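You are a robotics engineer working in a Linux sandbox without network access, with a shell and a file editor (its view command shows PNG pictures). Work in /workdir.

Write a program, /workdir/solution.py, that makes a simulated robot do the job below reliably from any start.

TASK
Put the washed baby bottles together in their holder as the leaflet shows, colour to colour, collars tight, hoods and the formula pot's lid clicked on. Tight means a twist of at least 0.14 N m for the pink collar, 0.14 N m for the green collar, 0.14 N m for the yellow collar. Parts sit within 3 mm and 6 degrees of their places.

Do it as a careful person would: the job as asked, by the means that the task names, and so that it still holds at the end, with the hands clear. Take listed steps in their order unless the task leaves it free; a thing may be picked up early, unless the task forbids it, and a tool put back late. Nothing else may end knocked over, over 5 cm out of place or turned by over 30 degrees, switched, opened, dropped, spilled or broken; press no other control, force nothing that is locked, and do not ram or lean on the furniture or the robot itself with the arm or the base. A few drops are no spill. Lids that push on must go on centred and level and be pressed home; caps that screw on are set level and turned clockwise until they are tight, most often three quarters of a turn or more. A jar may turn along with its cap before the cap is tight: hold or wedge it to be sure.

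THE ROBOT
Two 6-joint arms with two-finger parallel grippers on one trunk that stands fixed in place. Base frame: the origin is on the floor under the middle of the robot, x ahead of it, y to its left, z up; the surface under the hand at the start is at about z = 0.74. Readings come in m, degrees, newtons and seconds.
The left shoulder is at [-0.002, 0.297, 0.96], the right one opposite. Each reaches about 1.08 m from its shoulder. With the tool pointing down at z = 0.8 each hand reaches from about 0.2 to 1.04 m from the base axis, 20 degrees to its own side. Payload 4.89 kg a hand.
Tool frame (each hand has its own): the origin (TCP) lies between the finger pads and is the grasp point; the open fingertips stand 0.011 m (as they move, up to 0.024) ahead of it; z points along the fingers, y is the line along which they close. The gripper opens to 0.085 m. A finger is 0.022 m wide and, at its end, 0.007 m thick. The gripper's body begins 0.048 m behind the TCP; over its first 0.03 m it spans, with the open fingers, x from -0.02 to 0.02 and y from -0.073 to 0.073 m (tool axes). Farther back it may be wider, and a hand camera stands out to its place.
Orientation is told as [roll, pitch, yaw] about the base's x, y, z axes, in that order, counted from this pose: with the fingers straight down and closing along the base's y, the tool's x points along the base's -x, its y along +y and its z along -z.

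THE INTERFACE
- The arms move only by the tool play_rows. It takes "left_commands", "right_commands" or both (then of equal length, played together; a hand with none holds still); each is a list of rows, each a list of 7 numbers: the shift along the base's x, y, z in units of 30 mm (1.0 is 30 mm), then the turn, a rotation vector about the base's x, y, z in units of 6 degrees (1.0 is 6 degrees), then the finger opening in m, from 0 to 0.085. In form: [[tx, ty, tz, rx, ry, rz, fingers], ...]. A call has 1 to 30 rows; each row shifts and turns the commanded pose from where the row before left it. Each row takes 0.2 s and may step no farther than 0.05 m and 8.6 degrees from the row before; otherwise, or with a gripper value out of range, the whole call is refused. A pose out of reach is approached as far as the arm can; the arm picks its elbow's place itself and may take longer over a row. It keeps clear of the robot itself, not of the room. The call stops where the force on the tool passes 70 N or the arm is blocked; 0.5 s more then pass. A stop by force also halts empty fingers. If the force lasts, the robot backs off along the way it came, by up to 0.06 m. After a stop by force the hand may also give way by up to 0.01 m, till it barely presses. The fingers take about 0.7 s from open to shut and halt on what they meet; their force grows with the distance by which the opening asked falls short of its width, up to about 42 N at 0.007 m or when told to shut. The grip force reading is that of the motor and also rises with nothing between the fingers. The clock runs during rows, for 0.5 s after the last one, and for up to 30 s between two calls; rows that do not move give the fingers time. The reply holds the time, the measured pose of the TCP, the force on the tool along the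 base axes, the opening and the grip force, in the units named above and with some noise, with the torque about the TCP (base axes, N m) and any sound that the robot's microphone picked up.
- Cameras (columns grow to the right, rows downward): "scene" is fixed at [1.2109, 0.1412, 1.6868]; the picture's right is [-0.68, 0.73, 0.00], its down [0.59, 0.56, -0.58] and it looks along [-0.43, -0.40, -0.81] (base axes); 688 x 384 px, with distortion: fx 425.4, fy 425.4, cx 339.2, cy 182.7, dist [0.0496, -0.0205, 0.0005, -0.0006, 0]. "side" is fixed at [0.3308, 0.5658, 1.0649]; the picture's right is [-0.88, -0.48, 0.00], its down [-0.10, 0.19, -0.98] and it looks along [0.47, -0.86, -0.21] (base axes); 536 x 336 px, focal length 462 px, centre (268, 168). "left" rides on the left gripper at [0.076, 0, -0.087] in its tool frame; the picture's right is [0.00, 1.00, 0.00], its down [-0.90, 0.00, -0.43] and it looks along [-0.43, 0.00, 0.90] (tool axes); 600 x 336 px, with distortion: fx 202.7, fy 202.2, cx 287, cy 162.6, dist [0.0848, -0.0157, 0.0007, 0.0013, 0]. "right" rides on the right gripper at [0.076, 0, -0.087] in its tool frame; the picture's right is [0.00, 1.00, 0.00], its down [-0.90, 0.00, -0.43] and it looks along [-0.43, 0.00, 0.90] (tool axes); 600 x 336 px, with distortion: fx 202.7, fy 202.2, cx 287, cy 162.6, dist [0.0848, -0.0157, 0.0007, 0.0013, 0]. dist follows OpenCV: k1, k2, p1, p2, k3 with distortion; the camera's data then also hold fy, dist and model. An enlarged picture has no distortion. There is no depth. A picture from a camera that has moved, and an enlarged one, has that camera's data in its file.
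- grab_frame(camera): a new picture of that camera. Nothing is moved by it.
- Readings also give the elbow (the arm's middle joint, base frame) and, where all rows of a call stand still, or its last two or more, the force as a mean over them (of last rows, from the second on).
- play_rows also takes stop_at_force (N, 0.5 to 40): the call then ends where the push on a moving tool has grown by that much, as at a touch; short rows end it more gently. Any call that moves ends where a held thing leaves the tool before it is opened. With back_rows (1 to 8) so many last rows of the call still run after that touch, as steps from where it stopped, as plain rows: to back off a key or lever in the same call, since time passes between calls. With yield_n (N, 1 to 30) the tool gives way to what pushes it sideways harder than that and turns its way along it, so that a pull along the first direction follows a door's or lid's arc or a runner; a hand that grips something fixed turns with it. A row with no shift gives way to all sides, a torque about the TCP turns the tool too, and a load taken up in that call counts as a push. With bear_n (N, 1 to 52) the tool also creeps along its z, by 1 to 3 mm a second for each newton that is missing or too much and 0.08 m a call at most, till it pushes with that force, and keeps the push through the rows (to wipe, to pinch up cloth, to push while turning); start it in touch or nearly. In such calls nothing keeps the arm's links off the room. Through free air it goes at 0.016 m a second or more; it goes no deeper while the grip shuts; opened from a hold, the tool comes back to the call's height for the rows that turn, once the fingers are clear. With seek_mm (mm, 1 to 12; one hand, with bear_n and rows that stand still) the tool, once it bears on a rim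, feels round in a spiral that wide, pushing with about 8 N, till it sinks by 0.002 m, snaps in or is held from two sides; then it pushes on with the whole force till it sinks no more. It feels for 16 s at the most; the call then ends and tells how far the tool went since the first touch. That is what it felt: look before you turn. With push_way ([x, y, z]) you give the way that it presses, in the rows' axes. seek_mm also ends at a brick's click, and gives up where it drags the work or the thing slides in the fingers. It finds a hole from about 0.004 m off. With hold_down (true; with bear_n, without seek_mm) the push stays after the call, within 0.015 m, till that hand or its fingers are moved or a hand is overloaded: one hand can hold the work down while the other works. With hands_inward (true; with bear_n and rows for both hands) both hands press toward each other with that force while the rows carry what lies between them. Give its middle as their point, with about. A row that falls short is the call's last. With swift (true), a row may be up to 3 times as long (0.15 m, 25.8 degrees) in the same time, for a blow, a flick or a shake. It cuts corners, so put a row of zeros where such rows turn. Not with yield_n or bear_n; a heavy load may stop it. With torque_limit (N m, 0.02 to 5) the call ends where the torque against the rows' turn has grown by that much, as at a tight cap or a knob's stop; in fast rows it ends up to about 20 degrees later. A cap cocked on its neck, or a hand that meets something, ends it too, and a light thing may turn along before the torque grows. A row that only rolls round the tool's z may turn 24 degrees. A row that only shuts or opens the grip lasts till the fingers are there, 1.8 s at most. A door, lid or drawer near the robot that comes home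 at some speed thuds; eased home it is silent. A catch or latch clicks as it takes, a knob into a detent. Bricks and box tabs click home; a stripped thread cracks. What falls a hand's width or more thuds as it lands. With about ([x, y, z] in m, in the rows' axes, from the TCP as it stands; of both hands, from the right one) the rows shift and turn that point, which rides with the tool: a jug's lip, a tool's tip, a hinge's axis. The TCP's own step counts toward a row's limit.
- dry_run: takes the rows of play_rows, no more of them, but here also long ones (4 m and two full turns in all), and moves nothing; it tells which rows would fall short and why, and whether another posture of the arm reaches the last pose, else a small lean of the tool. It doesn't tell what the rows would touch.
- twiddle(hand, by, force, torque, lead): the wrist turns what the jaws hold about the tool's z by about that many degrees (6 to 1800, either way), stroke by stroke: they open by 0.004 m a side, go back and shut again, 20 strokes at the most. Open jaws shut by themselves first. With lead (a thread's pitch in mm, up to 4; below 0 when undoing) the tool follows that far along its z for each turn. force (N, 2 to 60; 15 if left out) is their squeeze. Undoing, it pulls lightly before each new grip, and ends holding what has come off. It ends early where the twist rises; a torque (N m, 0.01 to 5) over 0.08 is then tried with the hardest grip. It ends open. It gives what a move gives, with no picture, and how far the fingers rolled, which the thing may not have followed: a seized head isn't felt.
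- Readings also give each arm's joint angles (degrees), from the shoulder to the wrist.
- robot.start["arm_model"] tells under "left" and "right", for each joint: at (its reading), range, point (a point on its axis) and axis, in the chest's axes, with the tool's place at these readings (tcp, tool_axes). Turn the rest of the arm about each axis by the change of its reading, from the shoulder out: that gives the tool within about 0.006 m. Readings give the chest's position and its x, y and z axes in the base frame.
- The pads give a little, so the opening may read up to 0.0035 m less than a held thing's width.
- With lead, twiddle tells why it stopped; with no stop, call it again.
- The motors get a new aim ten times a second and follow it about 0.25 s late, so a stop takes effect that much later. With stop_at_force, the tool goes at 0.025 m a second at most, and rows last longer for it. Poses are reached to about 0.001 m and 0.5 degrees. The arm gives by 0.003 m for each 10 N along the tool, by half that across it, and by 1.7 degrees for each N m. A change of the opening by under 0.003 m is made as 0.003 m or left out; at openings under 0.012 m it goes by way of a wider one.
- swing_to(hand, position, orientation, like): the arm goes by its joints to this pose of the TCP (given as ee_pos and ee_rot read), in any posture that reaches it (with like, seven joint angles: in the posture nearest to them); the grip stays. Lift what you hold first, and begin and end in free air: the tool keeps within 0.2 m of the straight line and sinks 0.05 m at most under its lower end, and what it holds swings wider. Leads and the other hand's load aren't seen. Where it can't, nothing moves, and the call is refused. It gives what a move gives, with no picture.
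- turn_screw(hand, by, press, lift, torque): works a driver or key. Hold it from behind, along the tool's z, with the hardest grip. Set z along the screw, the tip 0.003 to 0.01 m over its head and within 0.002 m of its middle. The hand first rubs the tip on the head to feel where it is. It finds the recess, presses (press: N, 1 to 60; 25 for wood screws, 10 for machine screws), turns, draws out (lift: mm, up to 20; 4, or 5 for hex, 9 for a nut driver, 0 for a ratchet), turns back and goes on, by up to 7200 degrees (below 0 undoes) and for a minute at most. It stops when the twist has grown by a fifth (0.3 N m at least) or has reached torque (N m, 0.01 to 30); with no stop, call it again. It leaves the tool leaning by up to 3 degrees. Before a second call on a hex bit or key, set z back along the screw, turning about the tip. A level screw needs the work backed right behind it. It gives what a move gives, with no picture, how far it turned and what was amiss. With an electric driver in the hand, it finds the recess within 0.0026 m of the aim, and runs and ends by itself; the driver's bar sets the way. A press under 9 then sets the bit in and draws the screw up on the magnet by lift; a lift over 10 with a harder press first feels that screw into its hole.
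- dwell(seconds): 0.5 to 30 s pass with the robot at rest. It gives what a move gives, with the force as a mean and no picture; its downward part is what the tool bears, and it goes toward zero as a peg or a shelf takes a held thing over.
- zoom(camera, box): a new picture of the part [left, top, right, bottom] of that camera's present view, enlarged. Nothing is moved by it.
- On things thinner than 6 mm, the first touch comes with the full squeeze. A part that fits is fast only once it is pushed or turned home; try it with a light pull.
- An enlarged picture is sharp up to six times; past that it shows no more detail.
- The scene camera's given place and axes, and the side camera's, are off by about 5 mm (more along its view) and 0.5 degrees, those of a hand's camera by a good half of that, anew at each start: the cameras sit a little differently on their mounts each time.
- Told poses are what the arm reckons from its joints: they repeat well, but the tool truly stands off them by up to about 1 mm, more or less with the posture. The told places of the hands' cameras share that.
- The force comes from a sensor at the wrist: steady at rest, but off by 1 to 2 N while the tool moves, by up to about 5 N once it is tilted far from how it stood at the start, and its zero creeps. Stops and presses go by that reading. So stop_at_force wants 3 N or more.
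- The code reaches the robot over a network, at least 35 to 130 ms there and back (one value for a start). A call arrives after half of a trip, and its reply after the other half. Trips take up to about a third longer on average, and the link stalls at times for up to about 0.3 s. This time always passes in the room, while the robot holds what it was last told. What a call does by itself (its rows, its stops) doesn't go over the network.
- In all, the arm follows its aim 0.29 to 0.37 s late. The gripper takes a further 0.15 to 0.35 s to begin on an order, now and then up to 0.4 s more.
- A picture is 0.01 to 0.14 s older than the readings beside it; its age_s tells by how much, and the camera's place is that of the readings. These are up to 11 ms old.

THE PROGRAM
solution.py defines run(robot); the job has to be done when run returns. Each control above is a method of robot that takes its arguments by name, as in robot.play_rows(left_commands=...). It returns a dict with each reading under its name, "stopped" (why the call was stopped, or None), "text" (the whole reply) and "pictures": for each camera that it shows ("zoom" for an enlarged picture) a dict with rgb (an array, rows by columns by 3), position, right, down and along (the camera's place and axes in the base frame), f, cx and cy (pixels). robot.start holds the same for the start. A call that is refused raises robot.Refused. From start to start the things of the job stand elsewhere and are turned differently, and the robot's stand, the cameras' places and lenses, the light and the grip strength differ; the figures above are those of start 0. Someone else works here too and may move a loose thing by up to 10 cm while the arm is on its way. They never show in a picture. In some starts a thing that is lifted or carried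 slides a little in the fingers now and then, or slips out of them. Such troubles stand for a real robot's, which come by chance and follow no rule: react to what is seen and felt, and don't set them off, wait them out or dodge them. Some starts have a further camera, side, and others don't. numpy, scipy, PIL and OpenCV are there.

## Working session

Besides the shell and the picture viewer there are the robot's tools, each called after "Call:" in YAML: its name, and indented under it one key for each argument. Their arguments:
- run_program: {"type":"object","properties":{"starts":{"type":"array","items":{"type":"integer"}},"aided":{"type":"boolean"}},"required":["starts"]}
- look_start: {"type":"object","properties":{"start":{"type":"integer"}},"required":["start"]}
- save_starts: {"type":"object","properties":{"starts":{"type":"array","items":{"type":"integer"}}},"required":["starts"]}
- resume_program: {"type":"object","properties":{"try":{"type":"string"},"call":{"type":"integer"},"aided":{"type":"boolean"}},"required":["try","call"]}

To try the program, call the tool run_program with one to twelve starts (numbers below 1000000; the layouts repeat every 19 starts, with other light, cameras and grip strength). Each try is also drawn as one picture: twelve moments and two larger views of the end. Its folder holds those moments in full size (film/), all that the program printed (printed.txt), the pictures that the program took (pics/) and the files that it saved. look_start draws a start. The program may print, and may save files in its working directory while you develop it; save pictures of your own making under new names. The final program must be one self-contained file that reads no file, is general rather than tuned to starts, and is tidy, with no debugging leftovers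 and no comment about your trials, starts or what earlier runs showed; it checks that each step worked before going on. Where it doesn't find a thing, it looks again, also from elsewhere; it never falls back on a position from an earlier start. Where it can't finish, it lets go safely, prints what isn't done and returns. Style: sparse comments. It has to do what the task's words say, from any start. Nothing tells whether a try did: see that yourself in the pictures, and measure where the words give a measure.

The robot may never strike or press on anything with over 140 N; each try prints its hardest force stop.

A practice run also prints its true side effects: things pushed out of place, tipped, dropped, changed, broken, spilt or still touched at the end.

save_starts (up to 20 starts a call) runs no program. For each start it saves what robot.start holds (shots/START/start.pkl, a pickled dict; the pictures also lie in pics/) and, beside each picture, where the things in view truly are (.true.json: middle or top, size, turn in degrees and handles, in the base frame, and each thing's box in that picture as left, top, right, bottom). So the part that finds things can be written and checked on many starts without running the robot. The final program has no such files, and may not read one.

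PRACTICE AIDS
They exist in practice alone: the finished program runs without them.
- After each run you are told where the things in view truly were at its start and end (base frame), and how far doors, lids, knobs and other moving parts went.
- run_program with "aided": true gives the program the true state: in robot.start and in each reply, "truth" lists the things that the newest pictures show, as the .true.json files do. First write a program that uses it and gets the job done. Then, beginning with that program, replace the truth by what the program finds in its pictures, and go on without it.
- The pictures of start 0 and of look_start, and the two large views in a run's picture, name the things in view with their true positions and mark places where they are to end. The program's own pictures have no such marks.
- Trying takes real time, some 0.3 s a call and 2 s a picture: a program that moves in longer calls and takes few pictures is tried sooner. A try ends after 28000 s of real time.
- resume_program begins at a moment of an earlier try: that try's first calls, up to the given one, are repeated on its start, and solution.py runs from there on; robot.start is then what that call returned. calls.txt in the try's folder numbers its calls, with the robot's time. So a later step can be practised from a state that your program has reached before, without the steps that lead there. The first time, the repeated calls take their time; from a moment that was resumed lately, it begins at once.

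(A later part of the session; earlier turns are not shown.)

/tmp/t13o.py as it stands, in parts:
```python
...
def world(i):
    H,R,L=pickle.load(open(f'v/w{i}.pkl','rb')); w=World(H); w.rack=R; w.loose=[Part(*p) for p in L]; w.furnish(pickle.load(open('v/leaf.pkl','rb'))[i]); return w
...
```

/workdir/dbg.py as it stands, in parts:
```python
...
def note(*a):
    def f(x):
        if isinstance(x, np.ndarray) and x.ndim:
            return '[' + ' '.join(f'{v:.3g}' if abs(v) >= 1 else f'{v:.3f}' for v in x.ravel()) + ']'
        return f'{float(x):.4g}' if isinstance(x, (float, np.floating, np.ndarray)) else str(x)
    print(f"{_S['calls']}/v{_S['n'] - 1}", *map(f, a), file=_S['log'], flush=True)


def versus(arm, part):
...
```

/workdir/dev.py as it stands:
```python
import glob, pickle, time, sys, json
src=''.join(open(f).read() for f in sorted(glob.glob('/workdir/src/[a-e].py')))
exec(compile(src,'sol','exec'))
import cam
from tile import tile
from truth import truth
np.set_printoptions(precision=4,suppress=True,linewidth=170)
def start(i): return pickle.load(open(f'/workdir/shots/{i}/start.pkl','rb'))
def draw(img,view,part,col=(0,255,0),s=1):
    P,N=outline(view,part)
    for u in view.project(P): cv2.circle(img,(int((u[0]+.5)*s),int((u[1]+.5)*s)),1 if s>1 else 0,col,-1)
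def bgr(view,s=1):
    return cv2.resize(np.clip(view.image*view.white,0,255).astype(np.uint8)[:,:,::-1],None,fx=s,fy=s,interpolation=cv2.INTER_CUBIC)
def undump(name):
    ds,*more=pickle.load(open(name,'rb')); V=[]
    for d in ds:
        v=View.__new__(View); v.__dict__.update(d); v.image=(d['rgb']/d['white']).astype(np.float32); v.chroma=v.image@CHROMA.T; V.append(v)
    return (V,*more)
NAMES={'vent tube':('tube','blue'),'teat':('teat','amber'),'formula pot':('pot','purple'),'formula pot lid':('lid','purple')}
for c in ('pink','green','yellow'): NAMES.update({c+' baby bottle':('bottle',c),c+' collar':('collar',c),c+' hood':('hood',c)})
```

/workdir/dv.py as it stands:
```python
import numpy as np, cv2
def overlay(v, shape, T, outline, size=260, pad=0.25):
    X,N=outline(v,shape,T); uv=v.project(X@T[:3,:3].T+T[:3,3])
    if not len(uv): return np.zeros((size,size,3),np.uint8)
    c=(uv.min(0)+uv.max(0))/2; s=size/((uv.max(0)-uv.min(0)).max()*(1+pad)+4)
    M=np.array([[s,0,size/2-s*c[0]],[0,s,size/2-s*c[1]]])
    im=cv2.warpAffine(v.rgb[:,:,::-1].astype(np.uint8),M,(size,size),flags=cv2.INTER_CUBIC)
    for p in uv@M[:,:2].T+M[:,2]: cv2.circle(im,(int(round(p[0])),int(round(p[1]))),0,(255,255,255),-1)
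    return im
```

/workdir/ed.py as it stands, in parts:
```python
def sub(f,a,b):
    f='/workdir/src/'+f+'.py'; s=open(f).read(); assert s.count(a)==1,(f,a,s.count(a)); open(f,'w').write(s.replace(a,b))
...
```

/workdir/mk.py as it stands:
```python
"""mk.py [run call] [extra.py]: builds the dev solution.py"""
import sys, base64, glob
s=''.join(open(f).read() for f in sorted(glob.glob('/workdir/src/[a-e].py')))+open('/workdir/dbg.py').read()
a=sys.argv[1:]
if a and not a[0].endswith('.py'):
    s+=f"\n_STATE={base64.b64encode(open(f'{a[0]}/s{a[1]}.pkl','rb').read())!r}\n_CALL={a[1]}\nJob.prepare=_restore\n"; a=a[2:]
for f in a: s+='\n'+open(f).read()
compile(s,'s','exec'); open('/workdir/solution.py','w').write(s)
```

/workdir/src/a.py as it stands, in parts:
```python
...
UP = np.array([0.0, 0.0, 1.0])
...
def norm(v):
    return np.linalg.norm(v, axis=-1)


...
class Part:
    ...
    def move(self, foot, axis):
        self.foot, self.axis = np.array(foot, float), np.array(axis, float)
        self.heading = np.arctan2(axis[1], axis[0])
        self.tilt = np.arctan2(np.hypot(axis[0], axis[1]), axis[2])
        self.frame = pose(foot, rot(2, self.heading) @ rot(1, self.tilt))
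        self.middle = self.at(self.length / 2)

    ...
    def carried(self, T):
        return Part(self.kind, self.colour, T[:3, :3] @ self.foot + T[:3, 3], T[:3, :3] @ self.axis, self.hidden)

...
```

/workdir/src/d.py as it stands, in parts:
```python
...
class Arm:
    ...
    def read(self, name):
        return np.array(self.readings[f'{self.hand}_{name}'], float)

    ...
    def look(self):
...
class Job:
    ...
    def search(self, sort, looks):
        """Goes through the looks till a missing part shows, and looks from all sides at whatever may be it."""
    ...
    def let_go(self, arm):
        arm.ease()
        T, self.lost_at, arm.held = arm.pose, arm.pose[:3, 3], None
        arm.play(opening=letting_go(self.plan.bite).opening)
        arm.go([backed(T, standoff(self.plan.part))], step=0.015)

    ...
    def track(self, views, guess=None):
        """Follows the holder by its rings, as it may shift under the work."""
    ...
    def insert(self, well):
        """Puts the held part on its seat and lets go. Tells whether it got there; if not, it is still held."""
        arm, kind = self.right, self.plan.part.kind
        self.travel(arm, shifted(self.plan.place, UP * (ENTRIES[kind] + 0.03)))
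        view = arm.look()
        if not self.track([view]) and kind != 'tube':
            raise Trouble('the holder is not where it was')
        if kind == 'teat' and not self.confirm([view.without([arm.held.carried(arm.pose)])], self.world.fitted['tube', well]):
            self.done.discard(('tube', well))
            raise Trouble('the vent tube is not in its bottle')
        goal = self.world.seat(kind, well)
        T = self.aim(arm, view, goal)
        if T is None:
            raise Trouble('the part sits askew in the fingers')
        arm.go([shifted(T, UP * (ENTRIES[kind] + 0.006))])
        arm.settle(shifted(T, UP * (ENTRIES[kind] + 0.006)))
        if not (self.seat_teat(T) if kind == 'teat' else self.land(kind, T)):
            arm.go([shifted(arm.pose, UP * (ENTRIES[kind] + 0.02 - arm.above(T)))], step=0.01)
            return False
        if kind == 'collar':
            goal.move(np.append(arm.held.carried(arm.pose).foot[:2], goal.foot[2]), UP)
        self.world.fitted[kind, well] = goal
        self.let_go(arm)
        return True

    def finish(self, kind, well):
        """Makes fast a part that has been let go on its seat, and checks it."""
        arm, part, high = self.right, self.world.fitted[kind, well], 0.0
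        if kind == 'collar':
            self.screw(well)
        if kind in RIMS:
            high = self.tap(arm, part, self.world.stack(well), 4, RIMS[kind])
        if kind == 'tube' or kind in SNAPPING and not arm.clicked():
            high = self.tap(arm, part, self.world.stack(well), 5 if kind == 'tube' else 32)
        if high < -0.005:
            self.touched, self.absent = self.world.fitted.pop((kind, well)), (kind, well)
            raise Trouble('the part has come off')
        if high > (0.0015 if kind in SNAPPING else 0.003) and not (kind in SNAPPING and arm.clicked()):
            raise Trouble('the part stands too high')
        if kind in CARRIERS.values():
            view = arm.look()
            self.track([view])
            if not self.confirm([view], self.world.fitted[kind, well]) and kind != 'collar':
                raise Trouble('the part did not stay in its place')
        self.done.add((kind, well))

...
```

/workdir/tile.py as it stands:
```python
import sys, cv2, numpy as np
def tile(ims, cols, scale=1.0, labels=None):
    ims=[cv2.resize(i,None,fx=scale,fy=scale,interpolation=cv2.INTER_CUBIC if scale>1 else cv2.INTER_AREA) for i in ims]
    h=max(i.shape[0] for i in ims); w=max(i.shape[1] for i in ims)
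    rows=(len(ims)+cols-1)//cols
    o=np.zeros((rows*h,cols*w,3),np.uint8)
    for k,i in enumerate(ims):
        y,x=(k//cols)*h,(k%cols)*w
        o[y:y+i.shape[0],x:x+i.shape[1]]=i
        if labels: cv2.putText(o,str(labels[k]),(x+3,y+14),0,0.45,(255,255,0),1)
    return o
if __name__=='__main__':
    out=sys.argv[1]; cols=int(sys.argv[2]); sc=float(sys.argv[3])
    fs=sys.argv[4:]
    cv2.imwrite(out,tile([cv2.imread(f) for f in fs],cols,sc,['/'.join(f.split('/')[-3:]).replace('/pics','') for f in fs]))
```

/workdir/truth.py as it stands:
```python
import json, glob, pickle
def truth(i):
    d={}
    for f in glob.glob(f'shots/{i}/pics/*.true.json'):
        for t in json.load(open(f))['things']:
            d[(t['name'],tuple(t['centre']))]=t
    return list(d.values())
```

```bash
cd /workdir && sed -n 330,560p src/c.py; cat ed.py; cat t82.py; cat chk.py
```

```text
        floor = TABLE + HOLDER[2] * (gap(tips * [1, 1, 0] + TABLE * UP, self.world.blocks()[-1:]) < 0)
        sunk = np.maximum(floor + 0.0015 - tips[..., 2], 0).max(-1)
        T, steep = shifted(T, sunk[..., None] * UP), np.arccos(-T[..., 2, 2].clip(-1, 1))
        fair = (np.abs(T[..., 2, 1]) < 0.51) & (steep < np.radians(63)) & (sunk < 0.0025)
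        room, q = np.full(fair.shape, -1.0), np.zeros((4, *fair.shape, 6))
        if fair.any():
            P = T[fair]
            path = [P, backed(P, standoff(part) / 2), backed(P, standoff(part)), shifted(P, UP * rise)]
            room[fair], q[:, fair] = self.room_for(hand, np.stack(path), bite.opening, work)
        crowding = np.where(room > self.least, 1.5 * np.maximum(0, 1 - room / 0.02) ** 2, np.inf)
        stretch = 2 * np.maximum(0, 1 - q[..., 2].min(0) / EASY_ELBOW)
        cost = crowding + stretch + 4 * steep ** 2 + 2 * steep + 6 * T[..., 2, 1] ** 2 + self.setbacks(T)
        return cost, q[0, ..., 5], T

    def plan(self, hand, part, bite, goals, steepest=np.pi, stack=None):
        """The best way to take the part and put it at the first goal that allows one."""
        slants = bite.slants[np.abs(bite.slants) <= steepest + 1e-6]
        before, roll, T = self.ways(hand, part, bite, slants, lift(part), [part])
        usable = np.isfinite(before).any(1)
        before, roll, T, slants = before[usable], roll[usable], T[usable], slants[usable]
        before += 0.03 * np.abs(roll - self.joints(hand)[5])
        before[end_on(part, slants)] += 3
        rise, work = 0.03 + (0 if stack is None else ENTRIES[part.kind]), [part] + (stack or [])
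        for goal in goals if usable.any() else ():
            after, roll_after, P = self.ways(hand, goal, letting_go(bite), slants, rise, work)
            total = before[:, :, None] + after[:, None, :] + 0.03 * np.abs(roll[:, :, None] - roll_after[:, None, :])
            if stack and part.kind == 'collar':
                total = before[:, :, None] + after[:, None, :] + 0.06 * (roll_after[:, None, :] + np.pi)
            k, i, j = np.unravel_index(np.argmin(total), total.shape)
            if np.isfinite(total[k, i, j]):
                return Plan(hand, part, bite, slants[k], T[k, i], goal, P[k, j], stack is not None, total[k, i, j])
        return None

    def putting_down(self, plan, well):
        """The plan changed so that the part, which is in the hand, goes onto the table."""
        for goal in chain(self.free_places(plan.part, well), [plan.part]):
            cost, roll, T = (a[0] for a in self.ways(plan.hand, goal, letting_go(plan.bite), np.array([plan.slant]), 0.03, []))
            cost += 0.03 * np.abs(roll - self.joints(plan.hand)[5])
            if np.isfinite(cost.min()):
                return plan._replace(goal=goal, place=T[np.argmin(cost)], fits=False)
        raise Trouble('there is no place to put the part down')

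    def fitting(self, part, well):
        """How the right hand can bring the part straight to its seat."""
        steepest = np.radians(55 if part.kind == 'tube' else 15)
        goals, stack = [self.world.seat(part.kind, well)], self.world.stack(well)
        return first(self.plan('right', part, bite, goals, steepest, stack) for bite in bites(part))

    def openness(self, spots, part):
        """How much room there is at these places on the table, and how handy they are."""
        spots = spots * [1, 1, 0] + UP * (TABLE + 0.01)
        room = np.minimum(gap(spots, self.world.solids([part])), 0.6 * self.world.inland(spots))
        return room, np.minimum(room, 0.09) - 0.08 * norm(spots[:, :2] - [0.58, -0.15])

    def open_spots(self, part):
        """Places on the table with room round them, handiest first."""
        x, y = np.meshgrid(np.arange(0.36, 0.92, 0.02), np.arange(-0.5, 0.2, 0.02))
        spots = np.c_[x.ravel(), y.ravel(), np.full(x.size, TABLE)]
        room, merit = self.openness(spots, part)
        merit[room < 0.045] = -np.inf
        while np.isfinite(merit.max()):
            spot = spots[np.argmax(merit)]
            merit[norm(spots - spot) < 0.05] = -np.inf
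            yield spot

    def handy(self, part, well):
        """Whether the right hand could fit the part from where it rests, or else set it upright."""
        if part.kind != 'tube' and part.tilt > 1:
            goals = [resting(part.kind, part.colour, part.middle, tilt, part.heading) for tilt in (0, RIGHTING[part.kind])]
            return self.plan('right', part, bites(part)[0], goals) is not None
        plan = self.fitting(part, well)
        return plan is not None and not end_on(part, plan.slant)

    def free_places(self, part, well):
        """Ways to set the part down that bring it a step nearer to being fitted."""
        kind, lying = part.kind, LYING.get(part.kind, 90)
        tilts = [lying] if kind == 'tube' else [0, RIGHTING[kind], lying] if part.tilt > 1 else [0]
        if kind != 'tube' and part.axis[2] < -0.7:
            tilts = [LID_FLIP] * (kind == 'lid') + [lying, 180]
        spots, solids = list(islice(self.open_spots(part), 10)), self.world.solids([part])
        for tilt, spot in product(tilts, spots):
            if tilt == lying or self.handy(resting(kind, part.colour, spot), well):
                for heading in np.radians((180, 135, 225, 90, 270, 45, 315, 0) if tilt % 180 else [0]):
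                    goal = resting(kind, part.colour, spot, tilt, heading).copy(UP * LID_DROP * (tilt == LID_FLIP))
                    clear = gap(apply(goal.frame, goal.spheres()[:, :3]), solids).min() > 0.025
                    if clear and (tilt != lying or self.handy(goal, well)):
                        yield goal

    def staging(self, part, well):
        """How either hand can set the part down where it is easier to take."""
        return first(self.plan(hand, part, bite, self.free_places(part, well)) for bite in bites(part, True) for hand in MIRROR)

    def graspable(self, part, loose, fitted):
        """Whether a hand could get at the part if these others were about."""
        world = copy(self.world)
        world.loose, world.fitted = loose, fitted
        ways = Planner(world, self.joints).ways
        return any(np.isfinite(ways(hand, part, bite, bite.slants, lift(part), [part])[0]).any()
                   for hand in MIRROR for bite in bites(part, True))

    def clearing(self, part, well):
        """How to move one of the loose parts that hem this one in."""
        near = [other for other in self.world.loose if other is not part and norm(other.middle - part.middle) < 0.16]
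        if self.graspable(part, [], self.world.fitted) and not self.graspable(part, near, self.world.fitted):
            return first(self.staging(other, well) for other in sorted(near, key=lambda o: norm(o.middle - part.middle)))
        return None

    def best(self, parts, well):
        """The best way to fit one of the parts, or else to move it or what hems it in to a handier place."""
        for self.least in MARGINS:
            plans = [plan for plan in (self.fitting(part, well) for part in parts if not perched(part)) if plan]
            plan = min(plans, key=lambda p: p.cost) if plans else first(self.staging(part, well) for part in parts)
            if plan is None and self.least < 0:
                plan = first(self.clearing(part, well) for part in parts)
            if plan:
                return plan
        return None

    def dragging(self, part):
        """How shut fingers can drag the part by its top towards open table: the hand, its pose and the shift."""
        skin, solids, shifts = part.skin(), self.world.solids([part]), DRAG * rot(2, SPINS[::3])[:, :, 0]
        merit = self.openness(part.middle + 2 * shifts, part)[1]
        merit += np.minimum(gap(skin + shifts[:, None], solids).min(1) - min(gap(skin, solids).min(), 0), 0) * 10
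        for k, share, hand in product(np.argsort(-merit)[:4], (0.5, 0.7, 0.3), MIRROR):
            near = norm((skin - part.at(share * part.length))[:, :2]) < 0.011
            top = np.append(part.at(share * part.length)[:2], skin[near, 2].max())
            T = self.pressing(hand, top - 0.1 * shifts[k], 0.0, [part], 60, shifts[k])
            if T is not None:
                return hand, T, shifts[k]
        raise Trouble('there is no way to get at the part')

    def leaned(self, T, collar, angle):
        """The pose T after its bottle has been leaned in the well, towards the shoulder."""
        axis = np.cross(UP, SHOULDER - collar.foot)
        return turned(T, turn(angle * axis / norm(axis)), np.append(collar.foot[:2], TABLE + 0.019))

    def stroke(self, collar, work):
        """A long clockwise stroke round a collar, at a small slant: its first pose and its length."""
        bite, angles, options = bites(collar)[1], np.radians(np.arange(0, 360, 5)), []
        for slant in np.radians([0, 5, -5, 10, -10, 15, -15]):
            upright = pose(collar.foot) @ hold(bite, -angles, slant + 0 * angles)
            path = [shifted(upright, UP * 0.012), upright, backed(upright, 0.055), [self.leaned(T, collar, LEAN) for T in upright]]
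            free = self.room_for('right', np.array(path), bite.opening + 0.002, work)[0] > 0.003
            runs = [np.argmin(np.r_[np.roll(free, -k), False]) - 1 for k in range(len(free))]
            if max(runs) * angles[1] > np.radians(35):
                options.append((min(max(runs) * angles[1], 1.8) - 3 * abs(slant), upright[np.argmax(runs)], max(runs) * angles[1]))
        if not options:
            raise Trouble('there is no room to turn the collar')
        return max(options, key=lambda option: option[0])[1:]

    def pressing(self, hand, point, opening, work, steepest=20, shift=0.0, edge=0.011):
        """A pose in which the fingertips rest round the point; if they are slanted, this far from their middle."""
        slants, spins = (a.ravel() for a in np.meshgrid(np.radians(np.arange(-steepest, steepest + 1, 4)), SPINS))
        R = tool_axes(spins, slants)
        tips = np.c_[edge * np.sign(slants.round(3)), 0 * slants, 0 * slants + fingertip(opening)]
        T = pose(point - np.einsum('nij,nj->ni', R, tips), R)
        room, q = self.room_for(hand, np.stack([T, shifted(T, UP * 0.05), shifted(T, shift)]), opening, work)
        cost = np.where(room > 0.003, 20 * np.abs(slants) + np.abs(q[0, :, 5] - self.joints(hand)[5]) / 6, np.inf)
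        return T[np.argmin(cost + self.setbacks(T))] if np.isfinite(cost.min()) else None

    def viewpoint(self, hand, point, distance, yaw, earlier=()):
        """A pose from which the hand's camera shows the point freely, and from another side than earlier views."""
        turns, slants = np.meshgrid(np.radians(np.arange(-90, 91, 15)), np.radians(np.arange(-30, 51, 5)))
        R = tool_axes(yaw + turns.ravel(), slants.ravel())
        eyes = point - distance * R @ [-0.19, 0, 0.98]
        T = pose(eyes - R @ CAMERA, R)
        cost = np.where(self.room_for(hand, T[None], 0.085)[0] > 0.03, (np.abs(turns) + 2 * np.abs(slants + 0.04)).ravel(), np.inf)
        cost += 3 * ~self.world.in_sight(eyes, point + 0.005 * UP) + self.setbacks(T)
        if earlier:
            apart = np.min([norm(eyes - view.eye) for view in earlier], 0) / distance
            cost += 3 * ~self.world.in_sight(eyes, point, self.world.fitted.values()) - 6 * np.minimum(apart, 0.8)
        return T[np.argmin(cost)] if np.isfinite(cost.min()) else None

    def route(self, hand, goal, opening, load=None):
        """Joint angles along a free way to the goal pose, high over the table between its ends."""
        start, end = self.joints(hand), inverse(hand, goal)
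        if np.isnan(end).any():
            raise Trouble('a pose is out of reach')
        solids, widening = self.obstacles(hand, parked=False), 0.2

        def measure(q):
            centres, radii = self.spheres(hand, q, opening, load)
            return (gap(centres, solids) - radii).min(-1), (centres[..., 2] - radii).min(-1) - TABLE, centres[:, 0]

        end_room, end_height, end_tips = measure(np.array([start, end]))

        def free(a, b):
            room, height, tips = measure(np.linspace(a, b, int(np.abs(b - a).max() / 0.03) + 2))
            away = tips[:, None] - end_tips
            wanted = np.minimum(0.025, (np.minimum(end_room, 0.7 * end_room) - 0.001 + widening * norm(away)).min(1))
            high = np.minimum(0.125, (end_height - 0.012 + norm(away[..., :2])).min(1))
            inside = load is None or self.world.inland(tips).min() > min(widening / 2, *self.world.inland(end_tips) - 0.02)
            return inside and (room > wanted).all() and (height > high).all()

        def stations(q, scatter):
            T = forward(hand, q)[0]
            inward = (SHOULDER * MIRROR[hand] + 0.15 * MIRROR[hand] * [0, 1, 0] - T[:3, 3]) * [1, 1, 0]
            poses = [shifted(T, UP * up + inward / norm(inward) * back)
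                     for up in (0.05, 0.11, 0.18) for back in (0, 0.06, 0.16)] + [backed(T, 0.07), backed(T, 0.15)]
            options = [*inverse(hand, np.array(poses)), *np.clip(q + self.random.normal(0, 0.25, (scatter, 6)), *JOINT_RANGE)]
            return [q, *islice((p for p in options if np.isfinite(p).all() and free(q, p)), 14)]

        if free(start, end):
            return [start, end]
        homes = [np.append(inverse(hand, pose([x, y * MIRROR[hand][1], 1.08], tool_axes(0)))[:5], roll)
                 for x, y in ((0.5, -0.25), (0.65, -0.2)) for roll in (start[5], end[5])]
        for scatter, widening in ((0, 0.2), (300, 0.08), (600, 0.0)):
            early, late, known = stations(start, scatter), stations(end, scatter), {}
            for middles in ([[]], [[h] for h in homes] + [homes[:2], homes[2:]]):
                paths = [[start, a, *m, b, end] for a in early for b in late for m in middles]
                paths.sort(key=lambda p: np.abs(np.diff(p, axis=0) * [1, 1, 0.7, 0.3, 0.3, 0.1]).sum())
                for path in paths[:400]:
                    legs = [(a, b, a.tobytes() + b.tobytes()) for a, b in zip(path[1:-2], path[2:-1])]
                    if all(known[key] if key in known else known.setdefault(key, free(a, b)) for a, b, key in legs):
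                        return path
        raise Trouble('there is no free way for the arm')


def first(options):
    return next((option for option in options if option is not None), None)
def sub(f,a,b):
    f='/workdir/src/'+f+'.py'; s=open(f).read(); assert s.count(a)==1,(f,a,s.count(a)); open(f,'w').write(s.replace(a,b))
def span(f,a,b,new):
    f='/workdir/src/'+f+'.py'; s=open(f).read(); assert s.count(a)==1,(f,a,s.count(a)); i=s.index(a); j=s.index(b,i) if b else len(s); open(f,'w').write(s[:i]+new+s[j:])
import glob,re,collections,numpy as np
D=collections.defaultdict(list)
for f in sorted(glob.glob('runs/0[3-6]*/log.txt')):
    L=open(f).read().splitlines(); kind=None
    for i,l in enumerate(L):
        if ' take ' in l: kind=l.split()[3]; tk=l
        m=re.search(r'in hand (\S+) .*prior err \[(.*?)\].* fit err \[(.*?)\]',l)
        if m and 'True' in tk:
            p,q=(np.array(eval(m[k])) for k in (2,3)); sl=float(tk.split('slant')[1].split()[0])
            if np.abs(p).max()>30: continue
            D[kind].append((sl,*p,*q))
            if kind!='tube' and (abs(q[2])>2 or abs(p[2])>2.5): print(f[5:-8],l.split()[0],kind,tk.split()[4],sl,m[1],p,q)
for k,v in D.items():
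    v=np.array(v); print(k,len(v),'prior',v[:,1:4].std(0).round(2),'fit',v[:,4:].std(0).round(2), v[:,4:].mean(0).round(2))
"""chk.py RUN: lists what each try printed"""
import glob,sys
for d in sorted(glob.glob(f'runs/{sys.argv[1]}_*')):
    print(d, open(d+'/calls.txt').read().splitlines()[-1], '|', ' / '.join(open(d+'/printed.txt').read().splitlines()))
```

```bash
cd /workdir && ls runs | tail -8; grep -n "" runs/064_start26/log.txt | sed -n 1,200p | cut -c1-220 | grep -n -i -A25 "take right collar pink" | head -80
```

```text
062_start7
063_start26
063_start4
063_start7
064_start26
064_start45
064_start7
064_start83
124:124:387/v59 take right collar pink [0.631 0.122 0.750] 0.916 err [0.3, 0.4, 0.0] tilt 0/0 open 0.068 slant -15 True 
125-125:392/v59   width 0.0475 27.8
126-126:396/v60   track 0.9828 [0.224 0.073]
127-127:396/v60   in hand 0.7356 0.0475 27.7 0.6705 [-0.194 -0.084 4.37] prior err [1.4, -0.1, -0.6] tilt 0/0 fit err [1.2, -0.2, 3.8] tilt 0/0
128-128:402/v60   lowered 0.01391 [1.4 0.000 0.500]
129-129:404/v60   hop 0.008711 [-14.5 14.4] [0.600 -1 6.7]
130-130:408/v60   hop 0.008611 [-23.1 -2.61] [1 -2.2 6.7]
131-131:412/v60   hop 0.009011 [-26.2 2.76] [1.6 -1.3 7.7]
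132-132:416/v60   hop 0.009111 [-7.61 12.4] [1.8 -0.300 7.3]
133-133:420/v60   hop 0.009111 [-5.38 2.76] [0.400 -0.800 8.1]
134-134:424/v60   hop 0.009211 [-18.3 -0.706] [1 -0.900 8.1]
135-135:428/v60   hop 0.009611 [-16.9 2.87] [0.800 -1.7 7.2]
136-136:432/v60   hop 0.009711 [-8.7 -12.9] [0.500 -2.1 7.7]
137-137:435/v60   seek 0.007811 [-0.812 1.42] 
138-138:440/v60 TROUBLE pink ('collar',) the fingers met something
139-139:446/v62   track 0.9985 [-1.49 0.422]
140-140:446/v62   confirm teat 0.8826 [0.040 -0.041] err [-0.4, 0.1, 0.0] tilt 0/0
141-141:446/v62   confirm collar 0.2283 [-4.01 2.52] err [137.5, 299.7, 105.0] tilt 0/0
142-142:446/v62   confirm teat 0.4951 [-0.108 0.176] err [-0.5, -0.7, -0.0] tilt 0/0
143-143:448/v62 TROUBLE pink ('collar',) the fingers met something
144-144:454/v64   track 0.9905 [0.111 0.218]
145-145:454/v64   confirm teat 0.9458 [-0.115 -0.073] err [-0.4, 0.2, 0.0] tilt 0/0
146-146:454/v64   confirm teat 0.5347 [-0.101 0.009] err [-0.5, -0.5, -0.0] tilt 0/0
147-147:456/v64 TROUBLE pink ('collar',) the fingers met something
148-148:462/v66   track 0.9968 [0.020 -0.154]
149-149:462/v66   confirm teat 0.8942 [0.122 0.004] err [-0.3, 0.1, 0.0] tilt 0/0
```

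```bash
cd /workdir && sed -n 1,140p src/a.py
```

```text
"""Puts the baby bottles and the formula pot together in their holder."""
from collections import Counter, namedtuple
from copy import copy
from itertools import chain, islice, product

import cv2
import numpy as np
from scipy.ndimage import map_coordinates
from scipy.spatial.transform import Rotation

TABLE = 0.74
UP = np.array([0.0, 0.0, 1.0])

# Outlines of the parts: (radius, height) from the foot up.
PROFILES = {
    'bottle': [(0.0225, 0), (0.025, 0.0025), (0.025, 0.084), (0.0235, 0.089), (0.0172, 0.097), (0.0172, 0.11)],
    'tube': [(0.003, 0), (0.004, 0.002), (0.004, 0.066), (0.0135, 0.078), (0.0135, 0.08), (0.017, 0.08),
             (0.017, 0.083), (0.0108, 0.083), (0.0108, 0.092), (0.0098, 0.093)],
    'teat': [(0.0165, 0), (0.0165, 0.003), (0.013, 0.003), (0.013, 0.011), (0.0118, 0.017), (0.009, 0.0215),
             (0.0055, 0.026), (0.005, 0.029), (0.0056, 0.033), (0.0036, 0.038)],
    'collar': [(0.023, 0), (0.023, 0.012), (0.0208, 0.012), (0.0208, 0.019), (0.02, 0.02)],
    'hood': [(0.0235, 0), (0.0235, 0.037), (0.0222, 0.042), (0.018, 0.046)],
    'pot': [(0.023, 0), (0.025, 0.002), (0.025, 0.062)],
    'lid': [(0.027, 0), (0.027, 0.012), (0.026, 0.013)],
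    'ring': [(0.0313, 0), (0.0313, 0.0001)],
}
# How far down a part the fingers reach, and its width there.
BITES = {'bottle': (0.054, 0.05), 'tube': (0.072, 0.033), 'teat': (0.005, 0.026), 'collar': (0.003, 0.048),
         'hood': (0.014, 0.048), 'pot': (0.035, 0.05), 'lid': (0.002, 0.054)}
# Height of each part's foot over the table once it is fitted.
SEATS = {'bottle': 0.006, 'tube': 0.036, 'teat': 0.119, 'collar': 0.105, 'hood': 0.117, 'pot': 0.006, 'lid': 0.06}
CARRIERS = {'teat': 'tube', 'collar': 'teat', 'hood': 'collar'}
WELLS = {'pink': 0.12, 'green': 0.04, 'yellow': -0.04, 'purple': -0.12}
# How far from upright, in degrees, a part lies on its side, and how far it may lean and still fall upright.
LYING = {'tube': 80.5, 'teat': 110}
RIGHTING = {'bottle': 12, 'teat': 30, 'collar': 35, 'hood': 25, 'pot': 25, 'lid': 35}
# The hand cannot turn an upturned lid right over: it lets it go at this tilt, so high over the table.
LID_FLIP, LID_DROP = 65, 0.01
HOLDER, WELL_RADIUS = np.array([0.086, 0.33, 0.0323]), 0.027
RACK, RACK_HOLES = np.array([0.045, 0.169, 0.045]), (-0.062, 0, 0.062)
OWN_COLOURS = {'tube': 'blue', 'teat': 'amber'}
STEPS = [(kind, well) for kind in ('bottle', 'tube', 'teat', 'collar', 'hood')
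         for well in ('pink', 'green', 'yellow')] + [('pot', 'purple'), ('lid', 'purple')]

# The workplace, counted from the holder's middle: boxes as x0, x1, y0, y1, height.
WALLS = [(-1.5, 0.6, -0.7, -0.425, 2), (0.38, 0.6, -0.7, 1.5, 2)]
TAP_BOARD = (-0.125, -0.025, 0.385, 0.53, 0.015)
CLUTTER = [TAP_BOARD, (-0.102, -0.048, 0.423, 0.477, 0.1),
           (-0.087, -0.057, 0.45, 0.6, 0.085), (0.018, 0.068, 0.39, 0.44, 0.025), (0.015, 0.075, 0.47, 0.67, 0.05),
           (0.105, 0.135, 0.42, 0.55, 0.02), (-0.16, -0.12, 0.555, 0.595, 0.06), (-0.4, -0.1, 0.63, 0.9, 0.04)]
LEAFLETS = [(-0.21, 0.21), (0.328, 0.747)]
LEAFLET_FEET, LEAFLET_LEAN, LEAFLET_LENGTH = np.arange(0.15, 0.19, 0.002), np.radians(30), 0.31
TABLE_EDGES = np.array([[-0.4, -0.42], [0.37, 0.56]])


class Trouble(Exception):
    """A step did not go as it should."""


# ---------------------------------------------------------------- geometry

def rot(axis, angle):
    angle = np.asarray(angle, float)
    i, j = (axis + 1) % 3, (axis + 2) % 3
    R = np.zeros(angle.shape + (3, 3))
    R[..., axis, axis] = 1
    R[..., i, i] = R[..., j, j] = np.cos(angle)
    R[..., j, i], R[..., i, j] = np.sin(angle), -np.sin(angle)
    return R


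def turn(vector):
    return Rotation.from_rotvec(vector).as_matrix()


def rotvec(R):
    return Rotation.from_matrix(R).as_rotvec()


def pose(point, R=np.eye(3)):
    point = np.asarray(point, float)
    T = np.zeros(np.broadcast_shapes(point.shape[:-1], R.shape[:-2]) + (4, 4))
    T[..., :3, :3], T[..., :3, 3], T[..., 3, 3] = R, point, 1
    return T


def shifted(T, shift):
    return pose(T[..., :3, 3] + shift, T[..., :3, :3])


def backed(T, distance):
    return shifted(T, -distance * T[..., :3, 2])


def turned(T, R, centre):
    return pose(centre + R @ (T[:3, 3] - centre), R @ T[:3, :3])


def apply(T, points):
    return points @ np.swapaxes(T[..., :3, :3], -1, -2) + T[..., None, :3, 3]


def between(A, B):
    return B[:3, 3] - A[:3, 3], rotvec(B[:3, :3] @ A[:3, :3].T)


def norm(v):
    return np.linalg.norm(v, axis=-1)


def box(frame, x0, x1, y0, y1, height):
    return frame @ pose([(x0 + x1) / 2, (y0 + y1) / 2, 0]), np.array([(x1 - x0) / 2, (y1 - y0) / 2, height])


def gap(points, solids):
    """Distance to the nearest solid. A solid is a pose and half sizes: three for a box, two for a cylinder."""
    nearest = np.ones(points.shape[:-1])
    for T, half in solids:
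        d = (points - T[:3, 3]) @ T[:3, :3]
        over = [np.abs(d[..., k]) for k in range(3)] if len(half) == 3 else \
            [np.hypot(d[..., 0], d[..., 1]), np.abs(d[..., 2])]
        over = [o - h for o, h in zip(over, half)]
        outside = np.sqrt(sum(np.maximum(o, 0) ** 2 for o in over))
        nearest = np.minimum(nearest, outside + np.minimum(np.max(over, 0), 0))
    return nearest


class Part:
    """A round part. Its frame has its origin at the foot, z along the axis and y level."""

    def __init__(self, kind, colour, foot, axis=UP, hidden=0.0):
        self.kind, self.colour, self.sort, self.hidden = kind, colour, (kind, colour), hidden
        self.certainty = 0.0
        self.radius, self.length = np.max(PROFILES[kind], axis=0)
        self.move(foot, axis)

    def move(self, foot, axis):
        self.foot, self.axis = np.array(foot, float), np.array(axis, float)
        self.heading = np.arctan2(axis[1], axis[0])
        self.tilt = np.arctan2(np.hypot(axis[0], axis[1]), axis[2])
```

```bash
cd /workdir && python t82.py | cut -c1-150 | tail -50
```

```text
055_start10 989/v259 collar green 0.0 0.6479 [ 1.7 -1.1 -0.5] [ 1.6 -0.9  2.5]
055_start10 1060/v262 hood pink -15.0 0.4043 [-1.9  1.2  0. ] [-2.   1.3 -2.4]
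055_start11 585/v126 collar green 0.0 0.5143 [-5.   3.   0.4] [-3.9  2.4  2.7]
055_start11 610/v132 collar green 0.0 0.3699 [-3.7 -6.5 -0.3] [-3.4 -6.1 -2.8]
055_start11 619/v133 collar green 0.0 0.3188 [-2.7 -7.1 -3.4] [-2.7 -7.  -2.2]
055_start11 653/v140 collar green 0.0 0.7647 [-2.8 -1.7  2.7] [-2.4 -1.3  3.4]
055_start11 707/v150 collar green 5.0 0.7714 [ 0.9 -0.5  0.1] [ 0.7 -0.4  2.7]
055_start11 791/v153 hood green 5.0 0.5111 [ 1.  -0.3 -0.7] [ 0.8 -0.2  2.3]
055_start12 125/v29 bottle green 0.0 0.6319 [ 0.5 -0.1 -0.3] [ 0.7  0.5 -2.1]
055_start12 764/v99 hood green 0.0 0.6047 [-0.2  0.5 -3.4] [-0.2  0.1  1.3]
055_start12 834/v109 hood yellow 0.0 0.4659 [ 0.4  0.2 -0.1] [-0.1 -0.5  2.3]
055_start2 421/v82 teat amber 0.0 0.5417 [ 0.7  0.7 -0.7] [ 1.4  0.6 -2.5]
055_start3 419/v94 teat amber 0.0 0.5556 [-0.9  0.5 -1.3] [-0.2  2.3 -2.1]
055_start4 270/v48 teat amber 0.0 0.6364 [ 1.4  1.1 -0.5] [ 0.4  2.1 -2.2]
055_start5 200/v35 teat amber 0.0 0.6596 [-0.3 -0.5 -0.2] [ 0.5 -2.2 -2.6]
055_start5 221/v38 teat amber 0.0 0.5455 [-0.5 -0.1 -2.3] [ 0.5 -1.6 -2.1]
055_start8 381/v67 teat amber 0.0 0.7778 [ 2.   0.4 -0.5] [ 2.  -0.4 -2.9]
055_start9 475/v142 teat amber 0.0 0.5957 [ 0.5  0.2 -1.1] [ 0.7  1.  -2.7]
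055_start9 498/v145 teat amber 2.5 0.5417 [-0.5 -0.5 -0.6] [ 0.8  2.2 -2.1]
056_start10 52/v13 bottle green 0.0 0.432 [ 0.2  0.1 -0.8] [ 0.6 -0.3 -2.2]
056_start10 72/v15 bottle yellow 0.0 0.3647 [-0.1  0.1 -0.5] [ 0.1  0.2 -2.3]
056_start10 632/v87 hood pink -15.0 0.375 [-2.3  1.2 -0.4] [-1.5  1.  -2.2]
056_start4 630/v147 collar green 0.0 0.8028 [-1.2  2.8  0.3] [-1.   2.3  2.4]
056_start6 832/v154 collar yellow 0.0 0.4444 [ 2.9  3.5 -0.7] [ 2.8  3.3 -6. ]
056_start9 217/v54 bottle yellow 0.0 1 [-0.   0.4 12.1] [0.3 0.7 0.3]
056_start9 714/v174 collar pink 0.0 0.831 [ 1.3 -0.2  0.1] [1.2 0.1 2.1]
056_start9 889/v180 hood pink -15.0 0.5521 [-2.1  0.4  0.1] [-0.2 -0.2  2.9]
056_start9 964/v195 pot purple 0.0 0.4957 [-0.6  1.  -0.5] [-0.   0.7  3.4]
056_start9 1029/v208 pot purple 0.0 0.9652 [-0.5  1.7 -3.2] [-0.5  1.7 -0.3]
056_start9 1161/v233 pot purple -10.0 0.6667 [-0.1  0.1 -1.4] [ 1.  -0.3 -2.7]
057_start11 742/v188 teat amber 0.0 0.381 [ 0.2  3.7 -3.2] [ 1.3  1.7 -1.5]
057_start11 949/v250 collar pink 0.0 0.8286 [ 1.1 -1.4  1. ] [ 0.4 -1.   2.6]
057_start11 1295/v273 hood green 0.0 0.2588 [-0.7 -1.9 -0.7] [-0.8 -1.9  2.4]
057_start13 596/v138 collar pink 0.0 0.6338 [ 1.6 -1.7  0.1] [ 1.5 -1.8  2.1]
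057_start3 811/v174 collar green 0.0 0.9855 [ 0.5 -0.7 -0.5] [ 0.6 -1.2  2.5]
057_start7 593/v141 teat amber -5.0 0.7209 [-1.8  0.9 -0.9] [-1.5  1.4 -3.9]
060_start1 836/v143 hood yellow 0.0 0.7614 [ 1.4 -1.9  0.8] [ 1.6 -2.3  2.1]
060_start16 610/v106 collar green 0.0 0.9571 [-0.3  0.3  1.3] [ 0.4 -0.2  2.2]
060_start17 308/v58 teat amber 0.0 0.3043 [-0.9 -0.2 -1.6] [-0.5 -0.6 -2.6]
060_start25 703/v109 hood pink 0.0 0.8125 [ 0.5  0.4 -6.5] [-0.1  0.3  1.4]
064_start26 396/v60 collar pink -15.0 0.7356 [ 1.4 -0.1 -0.6] [ 1.2 -0.2  3.8]
064_start26 577/v94 collar green 5.0 0.5143 [ 0.8  0.5 -4.9] [ 0.1  0.1 -1.1]
064_start7 579/v70 collar green 7.5 0.8143 [ 0.3  0.9 -3.1] [ 0.1  0.7 -0.3]
064_start83 746/v67 hood green 7.5 0.6322 [-0.9 -0.6 -4.8] [-1.  -0.6 -0. ]
bottle 231 prior [0.69 0.93 1.02] fit [0.7  0.9  0.68] [ 0.43  0.08 -0.29]
tube 218 prior [0.67 1.01 1.46] fit [0.98 1.49 1.35] [ 0.18  0.12 -0.82]
teat 225 prior [1.65 0.96 1.66] fit [1.77 1.4  1.36] [ 0.24  0.2  -0.75]
collar 222 prior [1.14 1.09 1.03] fit [1.02 0.97 1.15] [ 0.26 -0.34  0.49]
hood 207 prior [0.86 0.9  1.21] fit [0.87 0.93 0.88] [ 0.17 -0.15  0.79]
pot 100 prior [0.84 0.94 0.6 ] fit [0.75 0.91 0.86] [ 0.17  0.25 -0.66]
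```

```bash
cd /workdir && grep -n "def versus" -A22 dev.py; grep -B4 -A3 "^577/v94" runs/064_start26/log.txt | cut -c1-200; grep -B4 -A3 "^746/v67" runs/064_start83/log.txt | cut -c1-200;  grep -B4 -A3 "^703/v109" runs/060_start25/log.txt | cut -c1-200; grep -B4 -A3 "^217/v54" runs/056_start9/log.txt | cut -c1-200
```

```text
566/v92   confirm collar 0.2098 [-3.8 2.13] err [137.6, 299.6, 105.0] tilt 0/0
566/v92   confirm teat 0.5369 [-0.016 0.056] err [-0.6, -0.4, 0.0] tilt 0/0
569/v93 take right collar green [0.851 -0.389 0.750] 0.8865 err [-0.8, -0.5, 0.0] tilt 0/0 open 0.068 slant 5 True 
574/v93   width 0.0464 27.6
577/v94   track 0.9969 [0.153 -0.084]
577/v94   in hand 0.5143 0.0464 27.3 0.817 [-0.631 -0.353 3.85] prior err [0.8, 0.5, -4.9] tilt 0/0 fit err [0.1, 0.1, -1.1] tilt 0/0
583/v94   lowered 0.003727 [1.2 0.600 1]
593/v94   stroke 170 0.0016 [-0.140 0.000 0.010] 0.048 None
602/v94   stroke 170 0.0016 [-0.060 -0.160 0.010] 0.0469 None
735/v65   way up True err [-1.3, 0.2, 0.0] tilt 0/0
737/v66   way up True err [-1.4, 0.3, 0.0] tilt 0/0
738/v66 take right hood green [0.661 -0.159 0.763] 0.8854 err [-1.4, 0.3, 0.0] tilt 0/0 open 0.068 slant 7.5 True 
743/v66   width 0.0473 40.5
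746/v67   track 0.9878 [-1.02 0.377]
746/v67   in hand 0.6322 0.0473 40.5 0.9063 [-0.075 0.065 4.79] prior err [-0.9, -0.6, -4.8] tilt 0/0 fit err [-1.0, -0.6, -0.0] tilt 0/0
752/v67   lowered 0.001597 [0.200 -0.300 1.5]
753/v67   pressed 0.001097 12 
754/v67   pressed 0.0007973 18 
692/v107   track 0.9963 [-0.787 -0.759]
692/v107   confirm collar 0.5725 [-2.27 0.961] err [-2.2, -0.3, 0.0] tilt 0/0
695/v108 take right hood pink [0.592 -0.440 0.763] 0.9154 err [-1.2, 0.0, -0.0] tilt 0/0 open 0.068 slant 0 True 
700/v108   width 0.0481 32.7
703/v109   track 0.916 [1.25 0.312]
703/v109   in hand 0.8125 0.0471 30.8 0.9323 [-0.574 -0.098 7.96] prior err [0.5, 0.4, -6.5] tilt 0/2 fit err [-0.1, 0.3, 1.4] tilt 0/2
706/v109   lowered 0.009015 [0.300 -0.600 0.500]
708/v109   pressed 0.002315 12 
709/v109    ! None heard: snap
211/v53   lowered 0.01328 [1.4 0.100 1.9]
212/v53   seek 0.01358 [0.163 -2.18]  it sank and bears again, or i
213/v53   seek 0.01258 [-6.54 -4.08] 
214/v53 TROUBLE yellow ('bottle',) the part does not go into its place
217/v54   in hand 1 0.0491 27.7 0.6954 [0.260 0.260 -11.8] prior err [-0.0, 0.4, 12.1] tilt 0/0 fit err [0.3, 0.7, 0.3] tilt 0/0
219/v54   set down [0.360 -0.280 0.795] 0.001368
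225/v56   track 0.9962 [-7.08 -3.21]
225/v56   confirm bottle 0.5287 [-6.66 5.05] err [281.6, 87.8, 6.0] tilt 0/0
```

```bash
cd /workdir && cat > t83.py <<'E'
import glob,re,collections,numpy as np
C=collections.defaultdict(collections.Counter)
HOPS = (0.0015, 0.0015, 0.0013, 0.0011, 0.001, 0.0008, 0.0008, 0.0012)
for f in sorted(glob.glob('runs/0[56]*/log.txt')):
    L=open(f).read().splitlines(); kind=None
    for i,l in enumerate(L):
        if ' take ' in l: kind=l.split()[3]
        if ' lowered ' in l and kind in('collar','hood','lid'):
            j=i+1; v=np.zeros(2); n=0; hs=[]
            while j<len(L) and (' hop ' in L[j] or ' ! ' in L[j]):
                if ' hop ' in L[j]:
                    w=np.array([float(x) for x in re.search(r'\[(.*?)\]',L[j])[1].split()]); v+=HOPS[min(n,7)]*w/np.linalg.norm(w); n+=1; hs.append(round(1000*float(L[j].split()[2]),1))
                j+=1
            C[kind][n]+=1
            if n>2: print(f[5:-8],l.split()[0],kind,n,(1000*np.linalg.norm(v)).round(1),hs,L[j][:70] if j<len(L) else '')
print(C)
E
python t83.py
```

```text
055_start4 1075/v351 hood 3 1.8 [7.1, 7.5, 6.4] 1089/v351   pressed 0.001019 12 
056_start0 1003/v345 collar 3 1.9 [11.7, 11.4, 11.4] 1021/v345   stroke 330 0.0029 [0.040 0.130 0.050] 0.0468 None
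056_start4 636/v147 collar 8 5.8 [18.0, 18.3, 18.3, 18.3, 18.4, 18.6, 18.2, 18.4] 669/v147   seek 0.01831 [1.38 0.693] 
056_start4 839/v169 hood 3 1.8 [5.5, 6.0, 5.5] 852/v169   pressed 0.001172 12 
060_start0 393/v77 collar 3 2.0 [11.5, 11.2, 11.3] 416/v77   stroke 330 0.0028 [-0.030 -0.020 0.020] 0.0477 None
060_start16 802/v122 hood 8 4.5 [7.3, 7.4, 8.5, 8.9, 8.7, 8.5, 8.7, 8.8] 835/v122   seek 0.008886 [0.866 1.97] 
064_start26 402/v60 collar 8 7.7 [8.7, 8.6, 9.0, 9.1, 9.1, 9.2, 9.6, 9.7] 435/v60   seek 0.007811 [-0.812 1.42] 
defaultdict(<class 'collections.Counter'>, {'collar': Counter({0: 81, 1: 20, 2: 6, 3: 2, 8: 2}), 'hood': Counter({0: 73, 1: 24, 2: 6, 3: 2, 8: 1}), 'lid': Counter({0: 39, 1: 3})})
```

```bash
cd /workdir && cat > /tmp/e.py <<'E'
from ed import *
sub('d',"HOPS = (0.0015, 0.0015, 0.0013, 0.0011, 0.001, 0.0008, 0.0008, 0.0012)\n","HOPS, PLAY_IN_WELL = (0.0015, 0.0015, 0.0013, 0.0011), 0.002\n")
sub('d',"""        if kind == 'collar':
            goal.move(np.append(arm.held.carried(arm.pose).foot[:2], goal.foot[2]), UP)
        self.world.fitted[kind, well] = goal
        self.let_go(arm)
        return True
""","""        self.world.fitted[kind, well], felt = goal, arm.held.carried(arm.pose).foot
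        self.let_go(arm)
        if kind == 'collar':
            self.track([arm.look()])
            drift = (felt - self.world.fitted[kind, well].foot) * [1, 1, 0]
            self.world.fitted[kind, well].foot += drift * PLAY_IN_WELL / max(norm(drift), PLAY_IN_WELL)
        return True
""")
sub('d',"""            goal.move(np.append(arm.held.carried(arm.pose).foot[:2], goal.foot[2]), UP)""" if False else "def finish(self, kind, well):","def finish(self, kind, well):")
E
sed -n 140,200p src/a.py
```

```text
        self.tilt = np.arctan2(np.hypot(axis[0], axis[1]), axis[2])
        self.frame = pose(foot, rot(2, self.heading) @ rot(1, self.tilt))
        self.middle = self.at(self.length / 2)

    def at(self, height):
        return self.foot + self.axis * height

    def copy(self, shift=0.0):
        return Part(self.kind, self.colour, self.foot + shift, self.axis, self.hidden)

    def flipped(self):
        return Part(self.kind, self.colour, self.at(self.length), -self.axis)

    def carried(self, T):
        return Part(self.kind, self.colour, T[:3, :3] @ self.foot + T[:3, 3], T[:3, :3] @ self.axis, self.hidden)

    def profile(self):
        """The outline of what shows; the hidden length at the foot is left out."""
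        profile = np.array(PROFILES[self.kind], float)
        first = (np.interp(self.hidden, profile[:, 1], profile[:, 0]), self.hidden)
        return np.array([first] + [p for p in profile if p[1] > self.hidden])

    def solids(self):
        spans = {'tube': [(0.004, 0, 0.07), (0.017, 0.07, 0.093)], 'teat': [(0.0165, 0, 0.02), (0.007, 0.02, 0.038)],
                 'bottle': [(0.025, 0, 0.093), (0.019, 0.093, 0.11)]}
        return [(shifted(self.frame, self.axis * (low + high) / 2), np.array([radius, (high - low) / 2]))
                for radius, low, high in spans.get(self.kind, [(self.radius, 0, self.length)])]

    def skin(self):
        """Points all over the part's surface."""
        corners = np.r_[[[0, 0]], PROFILES[self.kind], [[0, self.length]]]
        r, z = np.concatenate([np.linspace(a, b, int(norm(b - a) / 0.004) + 2) for a, b in zip(corners, corners[1:])]).T
        return apply(self.frame @ pose(np.zeros(3), rot(2, np.arange(16) * np.pi / 8)), np.c_[r, 0 * r, z]).reshape(-1, 3)

    def spheres(self):
        if self.kind == 'tube':
            return np.array([(0, 0, z, 0.006) for z in np.arange(0.004, 0.07, 0.01)] + [(0, 0, 0.082, 0.017)])
        r = min(0.012, self.length / 2)
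        return np.array([((self.radius - r) * np.cos(a), (self.radius - r) * np.sin(a), z, r + 0.001)
                         for z in np.linspace(r, self.length - r, int(self.length / 0.02) + 1)
                         for a in np.arange(8) * np.pi / 4])


def resting(kind, colour, spot, tilt=0, heading=0.0):
    """A part that rests on the table with its middle over the spot, its axis tilted by so many degrees."""
    part = Part(kind, colour, np.zeros(3), rot(2, heading) @ rot(1, np.radians(tilt)) @ UP)
    lowest = (np.array(PROFILES[kind]) @ [-np.sin(part.tilt), np.cos(part.tilt)]).min()
    return part.copy(np.append(spot[:2] - part.middle[:2], TABLE - lowest))


# ---------------------------------------------------------------- the arms

MIRROR = {'right': np.array([1.0, 1, 1]), 'left': np.array([1.0, -1, 1])}
SHOULDER = np.array([0.06, -0.42, 0.96])
TRUNK = [(pose([0, 0, 0]), np.array([0.2, 0.6, 0.81])), (pose([-0.1, 0, 1.3]), np.array([0.05, 0.5]))]
UPPER_ARM, FOREARM, WRIST_1, WRIST_2, WRIST_3 = 0.425, 0.392, 0.134, 0.1, 0.242
JOINT_RANGE = np.radians([[-100, -60, 8, -50, 20, -168], [100, 106, 156, 262, 160, 168]])
FLANGE = np.array([[-1.0, 0, 0], [0, 0, 1], [0, 1, 0]])
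CAMERA = np.array([0.076, 0, -0.087])
```

```bash
cd /workdir && cat > /tmp/e.py <<'E'
from ed import *
sub('d',"HOPS = (0.0015, 0.0015, 0.0013, 0.0011, 0.001, 0.0008, 0.0008, 0.0012)\n","HOPS, PLAY_IN_WELL = (0.0015, 0.0015, 0.0013, 0.0011), 0.002\n")
sub('d',"""        if kind == 'collar':
            goal.move(np.append(arm.held.carried(arm.pose).foot[:2], goal.foot[2]), UP)
        self.world.fitted[kind, well] = goal
        self.let_go(arm)
        return True
""","""        self.world.fitted[kind, well], felt = goal, arm.held.carried(arm.pose).foot if kind == 'collar' else None
        self.let_go(arm)
        if felt is not None:
            self.track([arm.look()])
            collar = self.world.fitted[kind, well]
            drift = (felt - collar.foot) * [1, 1, 0]
            note('  drift', 1000 * drift, versus(arm, collar))
            collar.move(collar.foot + drift * PLAY_IN_WELL / max(norm(drift), PLAY_IN_WELL), UP)
        return True
""")
E
PYTHONPATH=.:$PYTHONPATH python /tmp/e.py && python mk.py && grep -n "versus" -A14 dv.py dbg.py mk.py | head -60
```

```text
dbg.py:18:def versus(arm, part):
dbg.py-19-    T = _S['truth']
dbg.py-20-    if not T: return ''
dbg.py-21-    T = T['things'] if isinstance(T, dict) else T
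dbg.py-22-    T = [t for t in T if _NAMES.get(t['name']) == (part.kind, part.colour)]
dbg.py-23-    if not T: return 'T?'
dbg.py-24-    key = 'centre' if 'centre' in T[0] else 'middle'
dbg.py-25-    t = min(T, key=lambda t: norm(np.array(t[key]) - part.middle))
dbg.py-26-    return 'err ' + str(np.round(1000 * (part.middle - np.array(t[key])), 1).tolist()) + f" tilt {np.degrees(part.tilt):.0f}/{t.get('tilt')}"
dbg.py-27-
dbg.py-28-
dbg.py-29-class _Spy:
dbg.py-30-    def __init__(self, robot):
dbg.py-31-        self._r, self.start, self.Refused = robot, robot.start, robot.Refused
dbg.py-32-    def __getattr__(self, name):
```

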